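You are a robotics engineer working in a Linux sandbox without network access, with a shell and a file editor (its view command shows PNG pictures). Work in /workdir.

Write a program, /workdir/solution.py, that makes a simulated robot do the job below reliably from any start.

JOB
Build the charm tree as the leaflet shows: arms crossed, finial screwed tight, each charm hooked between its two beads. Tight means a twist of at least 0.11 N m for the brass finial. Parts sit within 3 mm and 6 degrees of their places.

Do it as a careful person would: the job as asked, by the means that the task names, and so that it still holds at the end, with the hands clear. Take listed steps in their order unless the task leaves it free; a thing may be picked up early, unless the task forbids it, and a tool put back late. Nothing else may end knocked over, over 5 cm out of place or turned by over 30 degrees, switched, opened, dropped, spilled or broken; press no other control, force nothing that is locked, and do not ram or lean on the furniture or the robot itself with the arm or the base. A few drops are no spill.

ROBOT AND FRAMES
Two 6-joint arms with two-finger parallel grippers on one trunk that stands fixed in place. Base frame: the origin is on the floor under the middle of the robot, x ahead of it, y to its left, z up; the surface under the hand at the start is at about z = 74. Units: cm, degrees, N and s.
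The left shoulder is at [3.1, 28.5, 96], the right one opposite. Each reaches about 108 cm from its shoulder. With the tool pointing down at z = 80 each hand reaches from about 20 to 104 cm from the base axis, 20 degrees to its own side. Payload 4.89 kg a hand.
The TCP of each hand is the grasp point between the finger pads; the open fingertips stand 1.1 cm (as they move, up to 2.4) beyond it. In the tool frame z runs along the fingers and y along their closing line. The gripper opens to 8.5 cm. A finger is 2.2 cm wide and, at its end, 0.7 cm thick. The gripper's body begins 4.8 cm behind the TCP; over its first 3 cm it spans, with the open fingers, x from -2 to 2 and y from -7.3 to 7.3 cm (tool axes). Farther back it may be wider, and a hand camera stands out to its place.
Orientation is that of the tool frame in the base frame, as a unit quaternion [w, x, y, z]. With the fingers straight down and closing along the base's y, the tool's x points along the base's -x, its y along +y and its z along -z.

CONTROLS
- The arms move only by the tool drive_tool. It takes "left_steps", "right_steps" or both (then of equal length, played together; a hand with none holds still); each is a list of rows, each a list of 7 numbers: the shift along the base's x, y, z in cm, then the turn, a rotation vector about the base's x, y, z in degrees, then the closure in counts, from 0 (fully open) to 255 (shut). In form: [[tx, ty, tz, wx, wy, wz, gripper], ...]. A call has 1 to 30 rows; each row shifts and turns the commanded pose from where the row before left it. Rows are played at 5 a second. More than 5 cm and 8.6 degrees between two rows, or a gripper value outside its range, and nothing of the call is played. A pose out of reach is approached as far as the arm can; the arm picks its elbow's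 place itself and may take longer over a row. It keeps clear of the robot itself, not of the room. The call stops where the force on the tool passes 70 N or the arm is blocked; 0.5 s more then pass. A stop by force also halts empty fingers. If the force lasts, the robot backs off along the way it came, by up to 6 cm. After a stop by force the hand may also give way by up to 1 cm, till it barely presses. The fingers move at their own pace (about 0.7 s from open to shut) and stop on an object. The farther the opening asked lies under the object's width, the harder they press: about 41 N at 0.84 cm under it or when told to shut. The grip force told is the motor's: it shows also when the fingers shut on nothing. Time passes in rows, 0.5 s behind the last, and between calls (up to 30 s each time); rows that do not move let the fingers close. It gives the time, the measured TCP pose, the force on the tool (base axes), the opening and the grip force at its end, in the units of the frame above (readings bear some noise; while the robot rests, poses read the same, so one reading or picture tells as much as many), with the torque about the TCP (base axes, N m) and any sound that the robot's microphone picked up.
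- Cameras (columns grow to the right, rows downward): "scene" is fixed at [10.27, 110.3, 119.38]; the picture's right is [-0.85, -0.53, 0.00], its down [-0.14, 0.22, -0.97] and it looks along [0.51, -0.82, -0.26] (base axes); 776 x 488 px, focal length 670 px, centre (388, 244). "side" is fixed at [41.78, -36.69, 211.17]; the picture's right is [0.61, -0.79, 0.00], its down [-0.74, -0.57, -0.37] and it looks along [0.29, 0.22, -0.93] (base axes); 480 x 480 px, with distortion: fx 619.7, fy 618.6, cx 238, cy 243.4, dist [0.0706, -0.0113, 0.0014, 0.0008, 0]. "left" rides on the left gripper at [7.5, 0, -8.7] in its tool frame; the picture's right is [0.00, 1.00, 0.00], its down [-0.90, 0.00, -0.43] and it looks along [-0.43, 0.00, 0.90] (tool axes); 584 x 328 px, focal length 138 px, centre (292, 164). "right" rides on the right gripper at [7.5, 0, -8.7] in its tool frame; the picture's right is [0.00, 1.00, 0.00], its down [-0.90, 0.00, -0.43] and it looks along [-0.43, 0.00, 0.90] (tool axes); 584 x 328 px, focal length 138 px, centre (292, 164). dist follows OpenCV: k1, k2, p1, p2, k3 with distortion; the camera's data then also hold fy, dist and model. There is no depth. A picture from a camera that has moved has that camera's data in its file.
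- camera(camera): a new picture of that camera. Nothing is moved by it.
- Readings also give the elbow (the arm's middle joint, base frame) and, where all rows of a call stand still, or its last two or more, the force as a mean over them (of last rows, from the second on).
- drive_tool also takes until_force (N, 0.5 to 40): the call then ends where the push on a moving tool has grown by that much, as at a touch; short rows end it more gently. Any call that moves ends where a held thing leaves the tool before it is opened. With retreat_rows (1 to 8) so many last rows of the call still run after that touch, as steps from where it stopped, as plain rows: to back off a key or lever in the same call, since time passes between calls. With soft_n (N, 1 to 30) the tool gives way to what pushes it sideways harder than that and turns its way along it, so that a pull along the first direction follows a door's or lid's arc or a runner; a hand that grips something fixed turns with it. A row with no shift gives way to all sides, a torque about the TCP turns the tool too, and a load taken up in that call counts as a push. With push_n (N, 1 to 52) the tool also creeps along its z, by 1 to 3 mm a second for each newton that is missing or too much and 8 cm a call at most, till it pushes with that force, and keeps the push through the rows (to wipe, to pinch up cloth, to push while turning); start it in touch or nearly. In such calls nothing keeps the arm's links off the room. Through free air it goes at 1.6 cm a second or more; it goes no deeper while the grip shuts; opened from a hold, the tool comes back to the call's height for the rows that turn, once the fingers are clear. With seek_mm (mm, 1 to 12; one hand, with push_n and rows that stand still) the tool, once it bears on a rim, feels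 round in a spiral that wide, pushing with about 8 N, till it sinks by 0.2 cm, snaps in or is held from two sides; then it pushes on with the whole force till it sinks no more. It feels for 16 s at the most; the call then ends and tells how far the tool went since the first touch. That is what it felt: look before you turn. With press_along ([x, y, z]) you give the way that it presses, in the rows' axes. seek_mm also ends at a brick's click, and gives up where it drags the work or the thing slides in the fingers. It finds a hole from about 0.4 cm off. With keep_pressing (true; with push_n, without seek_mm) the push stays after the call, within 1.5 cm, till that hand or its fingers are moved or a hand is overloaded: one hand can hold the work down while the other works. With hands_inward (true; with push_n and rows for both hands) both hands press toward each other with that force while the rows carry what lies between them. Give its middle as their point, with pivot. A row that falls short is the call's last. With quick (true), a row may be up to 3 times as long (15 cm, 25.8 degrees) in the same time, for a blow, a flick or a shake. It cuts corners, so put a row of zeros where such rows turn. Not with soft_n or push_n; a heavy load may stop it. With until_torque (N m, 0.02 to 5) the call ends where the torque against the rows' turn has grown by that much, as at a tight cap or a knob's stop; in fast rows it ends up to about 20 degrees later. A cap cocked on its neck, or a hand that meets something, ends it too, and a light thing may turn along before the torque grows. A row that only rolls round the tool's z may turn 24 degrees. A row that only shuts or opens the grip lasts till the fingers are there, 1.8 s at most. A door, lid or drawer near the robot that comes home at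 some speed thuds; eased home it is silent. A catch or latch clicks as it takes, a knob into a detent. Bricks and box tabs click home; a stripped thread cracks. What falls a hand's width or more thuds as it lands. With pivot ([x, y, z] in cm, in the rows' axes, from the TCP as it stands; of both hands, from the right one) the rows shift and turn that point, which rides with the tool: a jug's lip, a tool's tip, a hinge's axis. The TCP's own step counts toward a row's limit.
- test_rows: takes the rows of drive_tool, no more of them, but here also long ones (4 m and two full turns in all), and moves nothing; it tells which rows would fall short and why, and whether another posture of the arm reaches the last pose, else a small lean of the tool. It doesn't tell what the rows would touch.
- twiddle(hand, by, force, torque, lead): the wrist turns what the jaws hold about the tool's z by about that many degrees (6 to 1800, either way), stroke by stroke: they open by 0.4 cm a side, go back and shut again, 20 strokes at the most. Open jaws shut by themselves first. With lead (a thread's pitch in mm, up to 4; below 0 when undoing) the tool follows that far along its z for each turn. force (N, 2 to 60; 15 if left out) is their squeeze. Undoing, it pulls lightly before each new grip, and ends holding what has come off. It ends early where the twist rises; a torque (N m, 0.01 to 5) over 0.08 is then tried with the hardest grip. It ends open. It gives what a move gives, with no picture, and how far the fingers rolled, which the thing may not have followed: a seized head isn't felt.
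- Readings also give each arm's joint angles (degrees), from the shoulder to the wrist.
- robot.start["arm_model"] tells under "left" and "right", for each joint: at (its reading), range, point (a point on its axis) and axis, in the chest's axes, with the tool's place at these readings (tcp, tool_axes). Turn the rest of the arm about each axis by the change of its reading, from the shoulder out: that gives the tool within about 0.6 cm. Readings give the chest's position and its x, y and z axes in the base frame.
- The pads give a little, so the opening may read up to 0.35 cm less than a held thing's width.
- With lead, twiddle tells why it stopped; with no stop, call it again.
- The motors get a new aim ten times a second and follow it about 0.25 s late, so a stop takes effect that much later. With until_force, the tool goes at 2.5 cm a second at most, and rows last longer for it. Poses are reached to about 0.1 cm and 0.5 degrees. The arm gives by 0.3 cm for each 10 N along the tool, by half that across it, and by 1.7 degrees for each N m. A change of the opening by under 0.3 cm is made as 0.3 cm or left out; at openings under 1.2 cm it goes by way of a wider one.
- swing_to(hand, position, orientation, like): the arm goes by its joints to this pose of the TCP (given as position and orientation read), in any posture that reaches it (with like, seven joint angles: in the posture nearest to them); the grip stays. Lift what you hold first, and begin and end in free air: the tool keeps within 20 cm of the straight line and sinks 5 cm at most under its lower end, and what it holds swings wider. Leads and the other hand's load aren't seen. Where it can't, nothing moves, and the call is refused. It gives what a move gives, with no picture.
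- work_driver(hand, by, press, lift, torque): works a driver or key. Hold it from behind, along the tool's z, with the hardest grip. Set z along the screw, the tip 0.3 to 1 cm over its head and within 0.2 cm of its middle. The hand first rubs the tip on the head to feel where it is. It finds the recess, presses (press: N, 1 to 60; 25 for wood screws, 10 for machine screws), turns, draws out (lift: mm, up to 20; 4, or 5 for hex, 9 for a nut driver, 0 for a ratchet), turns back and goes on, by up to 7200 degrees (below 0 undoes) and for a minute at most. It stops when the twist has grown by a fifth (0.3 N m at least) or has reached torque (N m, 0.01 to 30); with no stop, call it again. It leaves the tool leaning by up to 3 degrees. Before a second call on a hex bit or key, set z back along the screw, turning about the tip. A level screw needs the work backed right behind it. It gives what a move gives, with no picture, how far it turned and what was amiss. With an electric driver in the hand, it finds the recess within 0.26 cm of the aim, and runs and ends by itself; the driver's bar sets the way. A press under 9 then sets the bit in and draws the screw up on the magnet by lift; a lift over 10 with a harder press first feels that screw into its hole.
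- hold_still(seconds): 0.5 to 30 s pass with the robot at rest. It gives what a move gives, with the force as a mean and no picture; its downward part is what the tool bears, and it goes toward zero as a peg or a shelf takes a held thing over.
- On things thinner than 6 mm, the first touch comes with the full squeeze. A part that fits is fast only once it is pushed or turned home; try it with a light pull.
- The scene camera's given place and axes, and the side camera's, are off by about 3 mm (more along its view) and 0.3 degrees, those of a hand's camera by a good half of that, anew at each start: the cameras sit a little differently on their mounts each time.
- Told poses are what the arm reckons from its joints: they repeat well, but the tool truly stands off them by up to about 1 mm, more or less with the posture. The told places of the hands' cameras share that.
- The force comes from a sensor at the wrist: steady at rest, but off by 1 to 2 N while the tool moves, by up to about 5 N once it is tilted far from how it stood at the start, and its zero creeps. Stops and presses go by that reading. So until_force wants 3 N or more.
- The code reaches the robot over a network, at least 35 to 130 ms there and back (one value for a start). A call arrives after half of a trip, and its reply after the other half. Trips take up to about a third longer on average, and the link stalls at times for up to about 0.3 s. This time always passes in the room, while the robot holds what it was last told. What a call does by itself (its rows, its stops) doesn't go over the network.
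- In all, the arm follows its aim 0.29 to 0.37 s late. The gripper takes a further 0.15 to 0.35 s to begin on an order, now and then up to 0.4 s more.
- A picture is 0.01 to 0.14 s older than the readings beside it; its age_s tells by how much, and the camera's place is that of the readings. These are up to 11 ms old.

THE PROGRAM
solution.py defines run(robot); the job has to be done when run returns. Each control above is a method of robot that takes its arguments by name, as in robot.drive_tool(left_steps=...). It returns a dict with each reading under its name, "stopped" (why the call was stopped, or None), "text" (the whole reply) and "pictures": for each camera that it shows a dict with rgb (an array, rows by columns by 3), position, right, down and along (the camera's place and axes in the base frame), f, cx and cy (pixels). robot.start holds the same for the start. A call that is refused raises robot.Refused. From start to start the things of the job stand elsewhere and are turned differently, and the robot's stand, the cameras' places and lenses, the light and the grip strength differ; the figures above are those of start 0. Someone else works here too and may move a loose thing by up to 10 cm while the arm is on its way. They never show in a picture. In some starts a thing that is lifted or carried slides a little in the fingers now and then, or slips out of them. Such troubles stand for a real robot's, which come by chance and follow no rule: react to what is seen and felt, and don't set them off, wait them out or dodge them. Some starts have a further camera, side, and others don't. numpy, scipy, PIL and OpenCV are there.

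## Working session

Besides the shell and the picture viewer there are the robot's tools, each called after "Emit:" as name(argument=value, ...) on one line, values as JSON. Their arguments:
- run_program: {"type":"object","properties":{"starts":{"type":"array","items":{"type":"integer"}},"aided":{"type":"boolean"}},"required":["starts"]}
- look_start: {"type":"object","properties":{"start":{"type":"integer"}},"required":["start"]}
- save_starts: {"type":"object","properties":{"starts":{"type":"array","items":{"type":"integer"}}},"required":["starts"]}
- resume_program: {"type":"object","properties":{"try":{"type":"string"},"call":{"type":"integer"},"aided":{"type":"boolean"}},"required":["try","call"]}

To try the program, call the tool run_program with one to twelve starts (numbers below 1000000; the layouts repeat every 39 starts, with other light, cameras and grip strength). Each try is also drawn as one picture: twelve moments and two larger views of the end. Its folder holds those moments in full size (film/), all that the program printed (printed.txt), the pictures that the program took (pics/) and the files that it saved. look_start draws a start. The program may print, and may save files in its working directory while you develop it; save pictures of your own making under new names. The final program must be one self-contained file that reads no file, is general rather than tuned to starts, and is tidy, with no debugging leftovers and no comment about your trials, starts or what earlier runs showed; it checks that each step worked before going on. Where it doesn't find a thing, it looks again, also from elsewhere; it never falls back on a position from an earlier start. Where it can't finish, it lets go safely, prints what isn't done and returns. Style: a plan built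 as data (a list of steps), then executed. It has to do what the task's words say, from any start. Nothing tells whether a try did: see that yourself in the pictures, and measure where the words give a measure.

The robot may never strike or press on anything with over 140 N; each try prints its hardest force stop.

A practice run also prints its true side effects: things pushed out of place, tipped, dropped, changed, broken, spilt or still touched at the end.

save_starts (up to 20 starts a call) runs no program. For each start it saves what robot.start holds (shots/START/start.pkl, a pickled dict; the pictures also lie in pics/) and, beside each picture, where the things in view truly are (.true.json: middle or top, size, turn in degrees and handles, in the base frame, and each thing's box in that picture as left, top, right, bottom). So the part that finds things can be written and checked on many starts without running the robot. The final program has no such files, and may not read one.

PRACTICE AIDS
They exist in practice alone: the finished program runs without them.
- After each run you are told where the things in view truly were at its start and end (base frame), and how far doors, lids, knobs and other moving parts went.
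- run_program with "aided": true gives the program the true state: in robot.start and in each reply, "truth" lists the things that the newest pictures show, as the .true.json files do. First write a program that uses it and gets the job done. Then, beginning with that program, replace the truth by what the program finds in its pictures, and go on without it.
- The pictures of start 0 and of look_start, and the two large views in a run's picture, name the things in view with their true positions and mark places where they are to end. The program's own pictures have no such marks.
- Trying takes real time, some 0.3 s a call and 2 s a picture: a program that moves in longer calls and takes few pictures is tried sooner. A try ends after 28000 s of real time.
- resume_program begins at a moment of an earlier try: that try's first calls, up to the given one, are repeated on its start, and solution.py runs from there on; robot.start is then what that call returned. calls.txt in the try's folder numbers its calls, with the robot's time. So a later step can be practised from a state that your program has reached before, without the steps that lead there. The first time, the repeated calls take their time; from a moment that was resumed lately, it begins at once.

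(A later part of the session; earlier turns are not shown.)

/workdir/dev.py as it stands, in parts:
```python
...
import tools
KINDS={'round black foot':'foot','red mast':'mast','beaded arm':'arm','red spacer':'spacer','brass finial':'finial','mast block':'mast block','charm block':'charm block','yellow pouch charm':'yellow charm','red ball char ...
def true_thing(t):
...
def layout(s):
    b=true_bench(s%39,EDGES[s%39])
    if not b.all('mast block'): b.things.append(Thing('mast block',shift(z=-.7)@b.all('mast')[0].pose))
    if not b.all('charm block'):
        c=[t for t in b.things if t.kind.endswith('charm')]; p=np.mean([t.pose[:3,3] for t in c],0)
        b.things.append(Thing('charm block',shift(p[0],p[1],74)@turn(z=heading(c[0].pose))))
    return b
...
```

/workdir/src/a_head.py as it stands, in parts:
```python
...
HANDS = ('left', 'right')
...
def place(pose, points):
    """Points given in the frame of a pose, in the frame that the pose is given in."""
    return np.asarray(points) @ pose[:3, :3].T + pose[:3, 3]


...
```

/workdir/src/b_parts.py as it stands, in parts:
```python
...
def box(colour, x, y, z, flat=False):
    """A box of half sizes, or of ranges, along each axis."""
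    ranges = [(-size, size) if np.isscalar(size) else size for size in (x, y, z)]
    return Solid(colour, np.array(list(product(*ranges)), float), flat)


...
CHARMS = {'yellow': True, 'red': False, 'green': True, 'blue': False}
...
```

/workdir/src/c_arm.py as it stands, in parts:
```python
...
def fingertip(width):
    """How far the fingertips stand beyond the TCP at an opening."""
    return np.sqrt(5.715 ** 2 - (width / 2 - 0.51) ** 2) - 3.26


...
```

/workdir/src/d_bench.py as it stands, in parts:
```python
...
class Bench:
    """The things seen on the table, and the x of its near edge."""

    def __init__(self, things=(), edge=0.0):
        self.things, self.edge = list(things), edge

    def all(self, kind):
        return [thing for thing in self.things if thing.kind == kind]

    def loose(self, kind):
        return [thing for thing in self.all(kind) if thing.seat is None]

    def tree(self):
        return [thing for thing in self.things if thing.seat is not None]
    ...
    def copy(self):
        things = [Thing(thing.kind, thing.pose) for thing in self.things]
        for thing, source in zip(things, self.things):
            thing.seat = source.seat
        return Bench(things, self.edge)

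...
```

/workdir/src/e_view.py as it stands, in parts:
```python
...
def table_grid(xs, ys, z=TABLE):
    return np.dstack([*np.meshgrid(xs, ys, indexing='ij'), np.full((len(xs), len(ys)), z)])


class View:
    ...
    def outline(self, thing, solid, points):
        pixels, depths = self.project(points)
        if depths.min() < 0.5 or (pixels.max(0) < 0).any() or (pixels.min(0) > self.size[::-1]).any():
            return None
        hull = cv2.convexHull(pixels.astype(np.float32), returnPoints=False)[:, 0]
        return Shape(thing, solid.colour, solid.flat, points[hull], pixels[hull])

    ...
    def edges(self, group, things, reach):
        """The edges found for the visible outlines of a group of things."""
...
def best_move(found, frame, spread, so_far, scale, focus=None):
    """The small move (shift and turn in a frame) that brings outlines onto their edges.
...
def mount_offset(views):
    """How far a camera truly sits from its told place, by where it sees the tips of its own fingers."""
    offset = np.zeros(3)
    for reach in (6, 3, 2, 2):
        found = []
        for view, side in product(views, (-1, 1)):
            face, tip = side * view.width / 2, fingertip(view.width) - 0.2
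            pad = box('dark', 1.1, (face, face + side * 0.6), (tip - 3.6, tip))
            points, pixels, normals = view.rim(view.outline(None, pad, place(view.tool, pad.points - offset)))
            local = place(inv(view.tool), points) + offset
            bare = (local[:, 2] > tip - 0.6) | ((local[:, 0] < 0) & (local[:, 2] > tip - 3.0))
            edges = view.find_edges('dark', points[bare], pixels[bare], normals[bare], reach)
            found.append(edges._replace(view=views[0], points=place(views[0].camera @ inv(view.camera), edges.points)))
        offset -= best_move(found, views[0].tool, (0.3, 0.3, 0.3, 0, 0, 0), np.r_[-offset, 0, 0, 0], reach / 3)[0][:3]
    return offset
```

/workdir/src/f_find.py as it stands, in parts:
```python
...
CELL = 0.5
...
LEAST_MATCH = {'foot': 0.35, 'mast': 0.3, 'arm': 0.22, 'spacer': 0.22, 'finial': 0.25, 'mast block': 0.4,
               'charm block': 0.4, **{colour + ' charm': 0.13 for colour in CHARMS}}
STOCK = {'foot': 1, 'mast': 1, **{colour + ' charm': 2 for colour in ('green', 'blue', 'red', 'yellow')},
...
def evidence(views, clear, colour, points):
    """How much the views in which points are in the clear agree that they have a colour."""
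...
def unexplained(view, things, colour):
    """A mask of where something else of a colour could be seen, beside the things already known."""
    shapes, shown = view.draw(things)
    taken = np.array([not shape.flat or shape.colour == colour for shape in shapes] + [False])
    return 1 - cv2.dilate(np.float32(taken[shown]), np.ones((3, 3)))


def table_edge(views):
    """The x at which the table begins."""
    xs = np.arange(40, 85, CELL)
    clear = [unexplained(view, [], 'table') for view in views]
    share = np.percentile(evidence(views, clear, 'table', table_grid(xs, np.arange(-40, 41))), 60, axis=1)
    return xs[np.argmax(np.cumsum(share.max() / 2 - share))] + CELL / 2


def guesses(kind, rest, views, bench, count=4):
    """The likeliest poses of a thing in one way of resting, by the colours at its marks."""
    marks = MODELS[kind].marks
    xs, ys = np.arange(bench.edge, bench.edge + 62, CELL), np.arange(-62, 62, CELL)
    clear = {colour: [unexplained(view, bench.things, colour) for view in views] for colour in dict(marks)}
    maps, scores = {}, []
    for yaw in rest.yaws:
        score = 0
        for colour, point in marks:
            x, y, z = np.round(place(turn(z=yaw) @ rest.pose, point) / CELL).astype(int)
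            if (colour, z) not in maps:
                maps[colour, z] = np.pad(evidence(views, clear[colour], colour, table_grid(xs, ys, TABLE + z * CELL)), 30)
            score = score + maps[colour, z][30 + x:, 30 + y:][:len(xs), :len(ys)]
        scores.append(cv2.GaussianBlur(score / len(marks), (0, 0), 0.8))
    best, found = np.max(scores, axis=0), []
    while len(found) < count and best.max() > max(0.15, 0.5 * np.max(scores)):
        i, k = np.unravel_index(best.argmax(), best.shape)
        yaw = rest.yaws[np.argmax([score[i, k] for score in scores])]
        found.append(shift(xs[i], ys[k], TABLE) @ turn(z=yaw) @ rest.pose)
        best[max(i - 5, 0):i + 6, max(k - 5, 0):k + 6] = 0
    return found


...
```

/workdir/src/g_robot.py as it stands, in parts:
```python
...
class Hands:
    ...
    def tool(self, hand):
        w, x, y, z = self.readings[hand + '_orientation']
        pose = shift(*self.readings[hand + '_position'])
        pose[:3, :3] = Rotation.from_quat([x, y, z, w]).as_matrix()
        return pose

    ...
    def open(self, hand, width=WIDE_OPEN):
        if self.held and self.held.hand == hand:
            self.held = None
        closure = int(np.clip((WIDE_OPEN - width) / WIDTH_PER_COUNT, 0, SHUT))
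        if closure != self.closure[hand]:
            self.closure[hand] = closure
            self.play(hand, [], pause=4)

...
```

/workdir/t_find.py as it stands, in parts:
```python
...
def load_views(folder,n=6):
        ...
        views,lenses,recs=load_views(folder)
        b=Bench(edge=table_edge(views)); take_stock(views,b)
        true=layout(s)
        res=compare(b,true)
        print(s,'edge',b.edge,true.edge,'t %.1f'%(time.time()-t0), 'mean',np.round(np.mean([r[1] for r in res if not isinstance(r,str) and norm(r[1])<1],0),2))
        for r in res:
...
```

View /workdir/v/a.png

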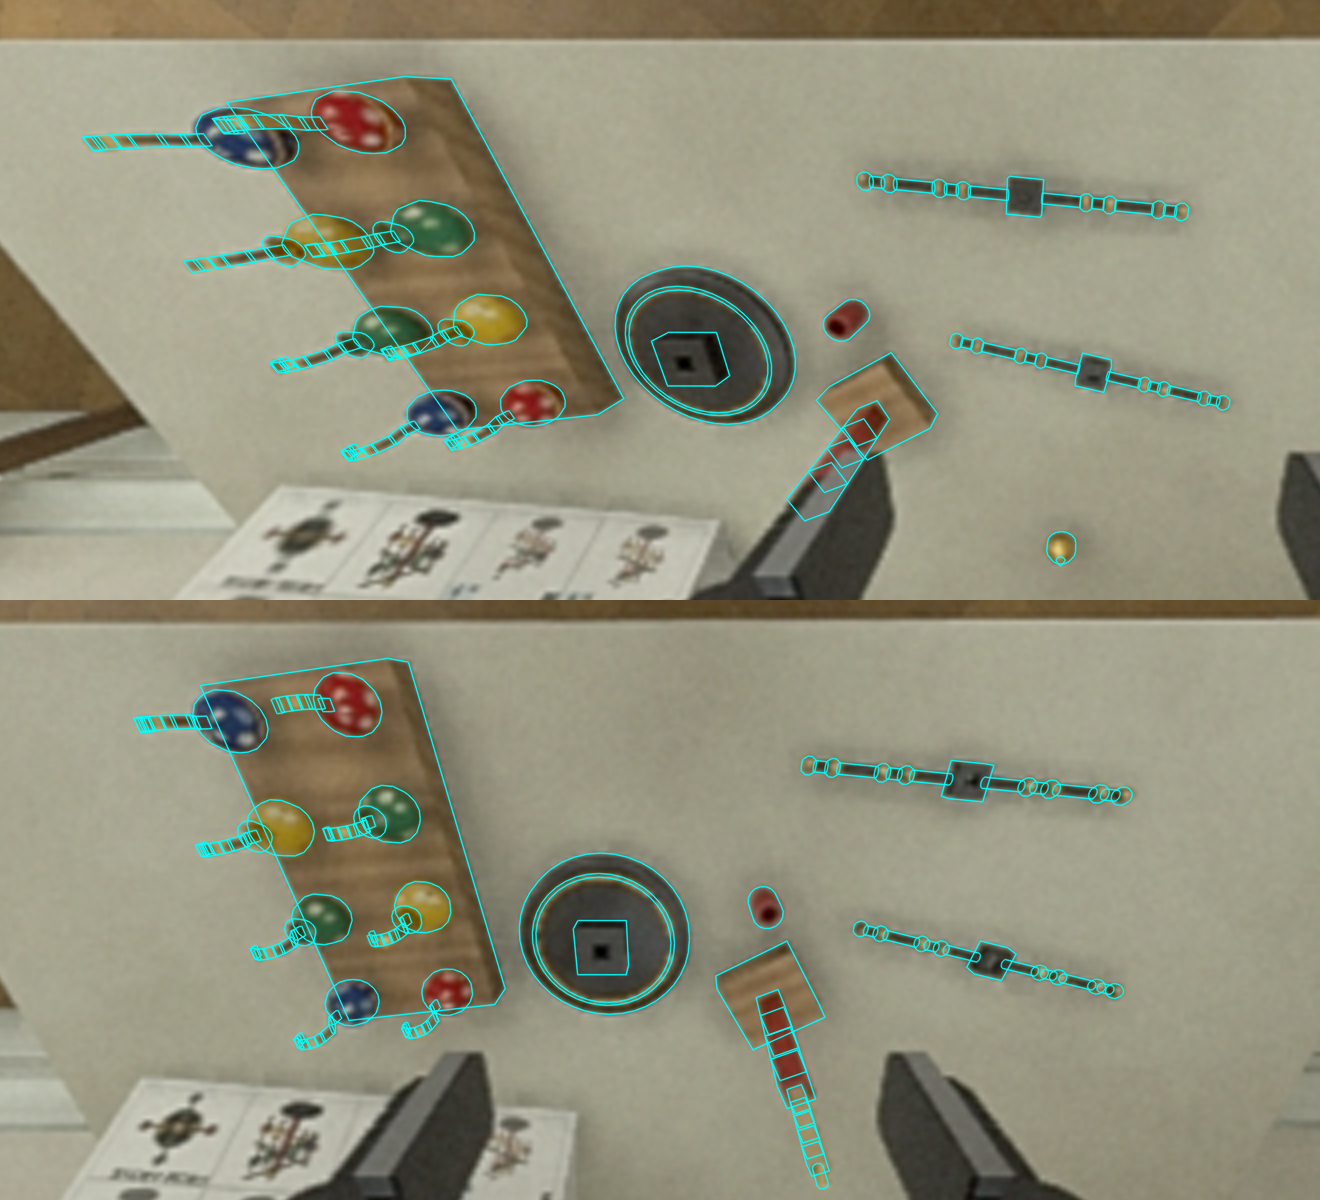

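```bash
cd /workdir && cat > t_cal.py <<'EOF'
import sys
from t_find import *
rows=[]
for folder in sys.argv[1:]:
    s=int(folder.split('start')[1])
    views,lenses,recs=load_views(folder)
    b=layout(s)
    group=[t for t in b.things if t.kind in('foot','arm','spacer','finial','mast')]+[t for t in b.things if t.kind in('yellow charm','green charm')]
    for h in HANDS:
        vs=[v for v,r in zip(views,[r for r in recs if r['hand']=='left']+[r for r in recs if r['hand']=='right']) if r['hand']==h]
        tot=np.zeros(6)
        for reach in (3,2,1.5,1.5):
            found=[]
            for v in vs:
                for e in v.edges(group,b.things,reach):
                    found.append(e._replace(view=vs[0],points=place(vs[0].camera@inv(v.camera),e.points)))
            fr=vs[0].tool.copy(); fr[:3,3]=vs[0].camera[:3,3]
            mv,pose=best_move(found,fr,(.3,.3,.3,.2,.2,.2),tot,reach/3)
            tot+=mv
            D=inv(vs[0].camera)@inv(pose)@vs[0].camera
            for v in vs: v.camera=v.camera@D
        print(s,h,'finger',np.round(lenses[h][1],2),'resid',np.round(-tot,2)); rows.append(np.r_[lenses[h][1],-tot])
print(np.round(np.mean(rows,0),3),np.round(np.std(rows,0),3))
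EOF
python3 t_cal.py runs/010_start{0,4,6,9,10,13,14,21,24,28,38}
```

```text
0 left finger [-0.25  0.13 -0.15] resid [ 0.08 -0.11  0.04 -0.11  0.01 -0.03]
0 right finger [-0.1   0.2  -0.23] resid [-0.05 -0.15  0.   -0.19  0.15 -0.32]
4 left finger [-0.02 -0.01 -0.2 ] resid [ 0.08  0.03  0.2  -0.02 -0.14 -0.04]
4 right finger [-0.29  0.01 -0.07] resid [ 0.05 -0.01  0.07  0.12  0.13 -0.23]
6 left finger [ 0.01  0.1  -0.11] resid [ 0.09 -0.11  0.14  0.11  0.09 -0.23]
6 right finger [-0.08  0.15 -0.27] resid [ 0.07 -0.08  0.12 -0.14 -0.08 -0.06]
9 left finger [-0.16  0.11 -0.09] resid [ 0.12 -0.02  0.08 -0.16 -0.12 -0.11]
9 right finger [ 0.    0.11 -0.13] resid [ 0.05 -0.07  0.12 -0.13  0.12 -0.06]
10 left finger [-0.45 -0.07  0.06] resid [-0.   -0.08  0.06  0.09 -0.18 -0.04]
10 right finger [ 0.04  0.   -0.2 ] resid [ 0.05  0.02  0.11  0.03  0.08 -0.05]
13 left finger [-0.39 -0.05 -0.06] resid [ 0.1   0.02  0.09 -0.24  0.09  0.09]
13 right finger [ 0.19  0.06 -0.31] resid [ 0.04 -0.18  0.07 -0.19  0.08 -0.2 ]
14 left finger [ 0.01 -0.06  0.1 ] resid [ 0.12 -0.04  0.15 -0.16  0.02  0.11]
14 right finger [-0.11  0.08  0.19] resid [ 0.08 -0.19  0.3  -0.01 -0.08  0.04]
21 left finger [ 0.07  0.05 -0.47] resid [ 0.15 -0.04  0.1   0.    0.08 -0.02]
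21 right finger [-0.08  0.18  0.19] resid [ 0.06 -0.11  0.11 -0.12  0.1  -0.31]
24 left finger [-0.27  0.01  0.04] resid [-0.   -0.03  0.08 -0.21  0.15  0.06]
24 right finger [-0.11  0.12 -0.18] resid [ 0.06 -0.01  0.03 -0.24 -0.01  0.2 ]
28 left finger [-0.13 -0.12 -0.07] resid [ 0.02 -0.    0.13 -0.12  0.13  0.09]
28 right finger [-0.03  0.01  0.21] resid [-0.05 -0.03  0.17  0.11  0.14  0.01]
38 left finger [-0.    0.12 -0.19] resid [0.09 0.04 0.03 0.05 0.32 0.  ]
38 right finger [-0.19  0.14 -0.2 ] resid [ 0.08 -0.05  0.21 -0.03 -0.04  0.08]
[-0.107  0.058 -0.098  0.058 -0.055  0.109 -0.071  0.047 -0.047] [0.15  0.085 0.169 0.05  0.065 0.068 0.118 0.115 0.136]
```

```bash
cd /workdir && python3 - <<'EOF'
import re
p='src/e_view.py'; s=open(p).read()
s=s.replace("face, tip = side * view.width / 2, fingertip(view.width) - 0.2\n            pad = box('dark', 1.1,","face, tip = side * view.width / 2, fingertip(view.width) - 0.1\n            pad = box('dark', 1.0,")
open(p,'w').write(s)
EOF
python3 t_cal.py runs/010_start{0,4,6,9,10,13,14,21,24,28,38} | tail -1
cat > t_fing.py <<'EOF'
from t_find import *
ims=[]
for s in (0,14,13):
    views,lenses,recs=load_views(f'runs/010_start{s}')
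    for v in (views[1],views[5]):
        k=6
        im=cv2.resize(np.clip((v.rgb*.8).clip(0,1)**.6*255,0,255).astype(np.uint8),None,fx=k,fy=k,interpolation=cv2.INTER_CUBIC)
        for side in (-1,1):
            face,tip=side*v.width/2,fingertip(v.width)-.1
            pad=box('dark',1.0,(face,face+side*.6),(tip-3.6,tip))
            sh=v.outline(None,pad,place(v.tool,pad.points))
            cv2.polylines(im,[((sh.pixels+.5)*k*16-8).astype(np.int32)],True,(0,255,255),1,cv2.LINE_AA,4)
        ims.append(np.hstack([im[170*k:240*k,195*k:255*k],im[170*k:240*k,329*k:389*k]]))
cv2.imwrite('v/a.png',np.vstack([np.hstack(ims[i:i+2]) for i in (0,2,4)])[...,::-1])
EOF
python3 t_fing.py
```

```text
[-0.021  0.057  0.02  -0.024 -0.057 -0.005 -0.075  0.044 -0.046] [0.152 0.085 0.169 0.05  0.065 0.069 0.118 0.116 0.135]
```

View /workdir/v/a.png

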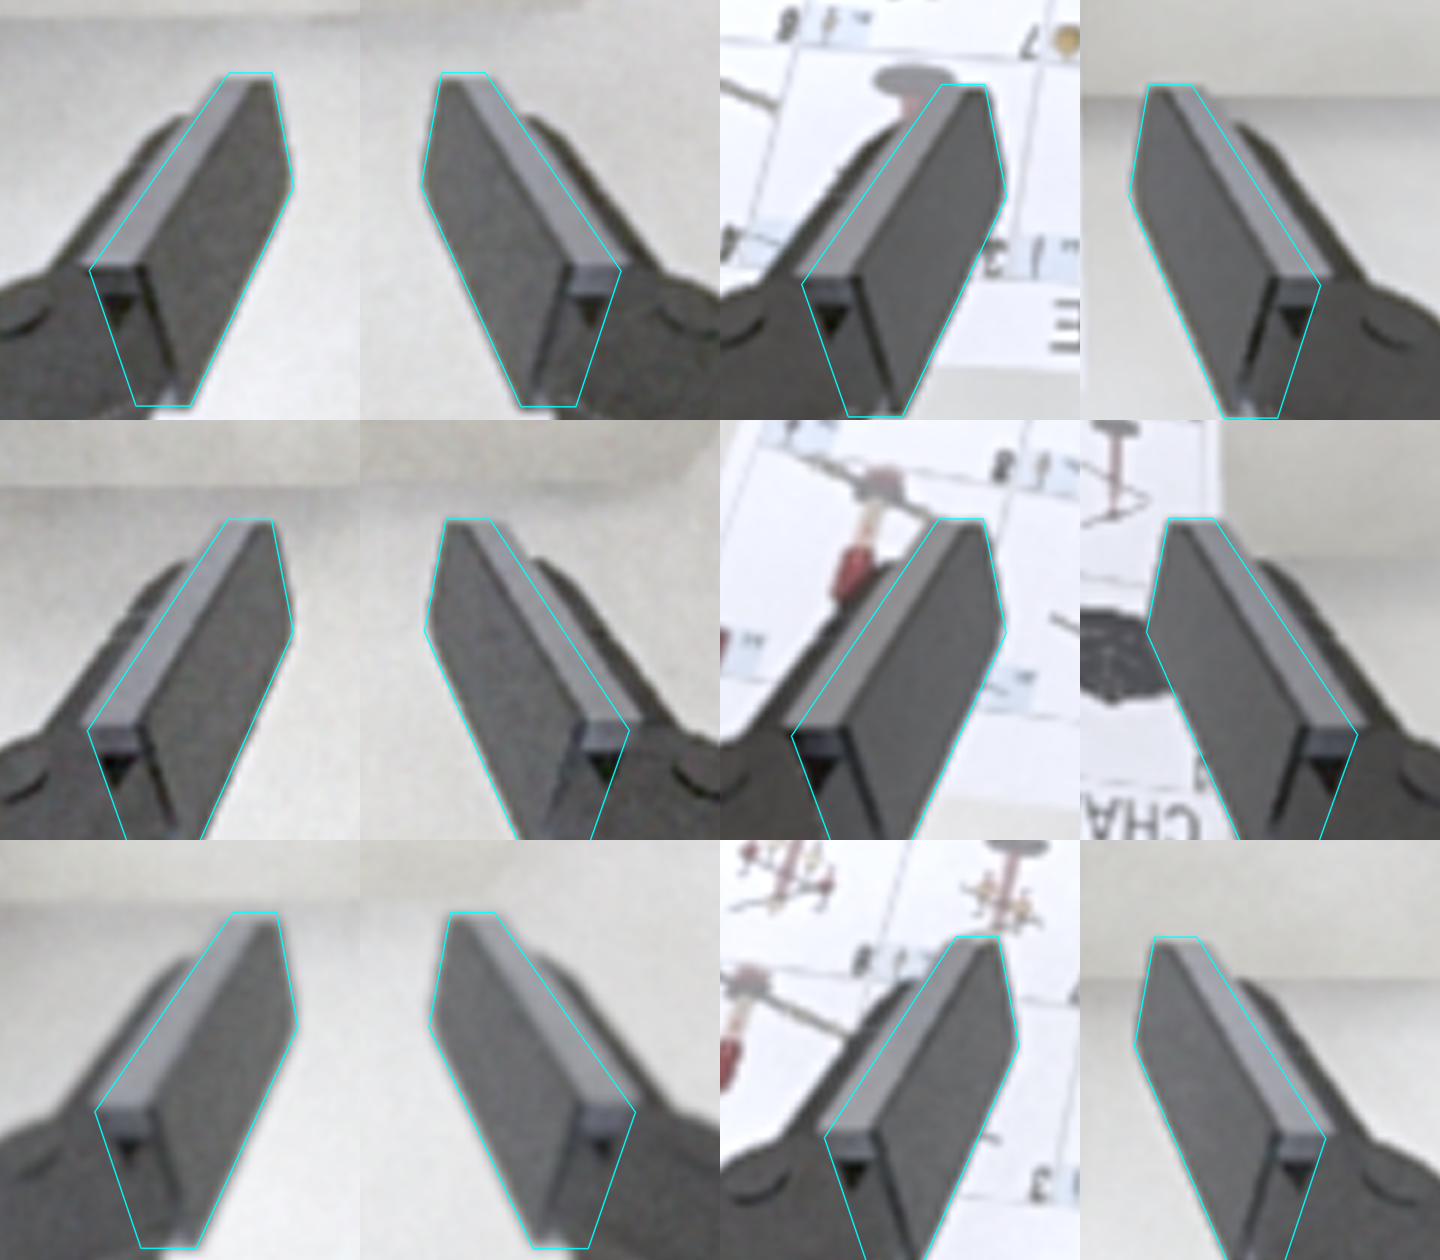

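```bash
cd /workdir && python3 - <<'EOF'
p='src/f_find.py'; s=open(p).read()
a=s.index('def table_edge'); b=s.index('def guesses')
s=s[:a]+'''def table_span(views):
    """The x at which the table begins, and the y of its two ends."""
    xs, ys = np.arange(40, 100, CELL), np.arange(-90, 90, CELL)
    top = evidence(views, [unexplained(view, [], 'table') for view in views], 'table', table_grid(xs, ys))

    def begin(share):
        return np.argmax(np.cumsum(share.max() / 2 - share))

    near = begin(np.percentile(top[:, abs(ys) < 40], 60, axis=1))
    along = np.percentile(top[near + 2:near + 30], 60, axis=0)
    return xs[near] + CELL / 2, (ys[begin(along)], ys[::-1][begin(along[::-1])])


'''+s[b:]
s=s.replace("np.arange(-62, 62, CELL)","np.arange(bench.ends[0] + 3, bench.ends[1] - 3, CELL)")
s=s.replace("""'charm block': 0.4, **{colour + ' charm': 0.13 for colour in CHARMS}}""","""'charm block': 0.4, 'yellow charm': 0.2, 'red charm': 0.13, 'green charm': 0.13, 'blue charm': 0.05}""")
open(p,'w').write(s)
p='src/d_bench.py'; s=open(p).read()
s=s.replace('''    """The things seen on the table, and the x of its near edge."""

    def __init__(self, things=(), edge=0.0):
        self.things, self.edge = list(things), edge
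''','''    """The things seen on the table, the x of its near edge and the y of its ends."""

    def __init__(self, things=(), edge=50.0, ends=(-90.0, 90.0)):
        self.things, self.edge, self.ends = list(things), edge, ends
''').replace("return Bench(things, self.edge)","return Bench(things, self.edge, self.ends)")
open(p,'w').write(s)
p='t_find.py'; s=open(p).read()
s=s.replace("b=Bench(edge=table_edge(views))","b=Bench((),*table_span(views))").replace("true.edge,'t","true.edge,b.ends,'t")
open(p,'w').write(s)
EOF
export OMP_NUM_THREADS=1; (python3 t_find.py runs/010_start{0,4,6,9,10,13} > v/f1.txt 2>&1 &  python3 t_find.py runs/010_start{14,21,24,28,38} > v/f2.txt 2>&1; wait); cat v/f1.txt v/f2.txt | sed 's/np.float64//g'
```

```text
0 edge 59.25 59.0 ((-56.0), (66.0)) t 4.5 mean [0.06 0.01 0.  ]
4 edge 63.75 64.0 ((-56.0), (66.5)) t 4.5 mean [-0.06 -0.03  0.01]
6 edge 58.75 59.0 ((-46.0), (77.0)) t 4.3 mean [0.04 0.15 0.  ]
9 edge 63.75 64.0 ((-46.5), (76.0)) t 4.3 mean [-0.06 -0.09  0.  ]
10 edge 68.75 69.0 ((-61.0), (61.5)) t 4.4 mean [-0.08  0.07  0.01]
    charm block [-0.21  0.35  0.  ] 0.4 0
13 edge 63.75 64.0 ((-61.5), (89.5)) t 4.6 mean [ 0.08 -0.15  0.01]
    red charm [ 0.15 -0.36  0.  ] -0.2 0
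    blue charm [ 0.28 -0.29  0.  ] -0.3 0
14 edge 63.75 64.0 ((-46.0), (76.5)) t 4.4 mean [ 0.02 -0.03  0.  ]
21 edge 63.75 64.0 ((-51.0), (71.5)) t 4.3 mean [0.15 0.05 0.  ]
24 edge 63.75 64.0 ((-56.5), (89.5)) t 4.4 mean [ 0.03 -0.18  0.01]
28 edge 63.75 64.0 ((-51.0), (89.5)) t 4.8 mean [ 0.01 -0.01  0.01]
38 edge 59.25 59.0 ((-56.0), (66.5)) t 3.9 mean [0.17 0.05 0.  ]
    finial [0.33 0.13 0.  ] 0 0
```

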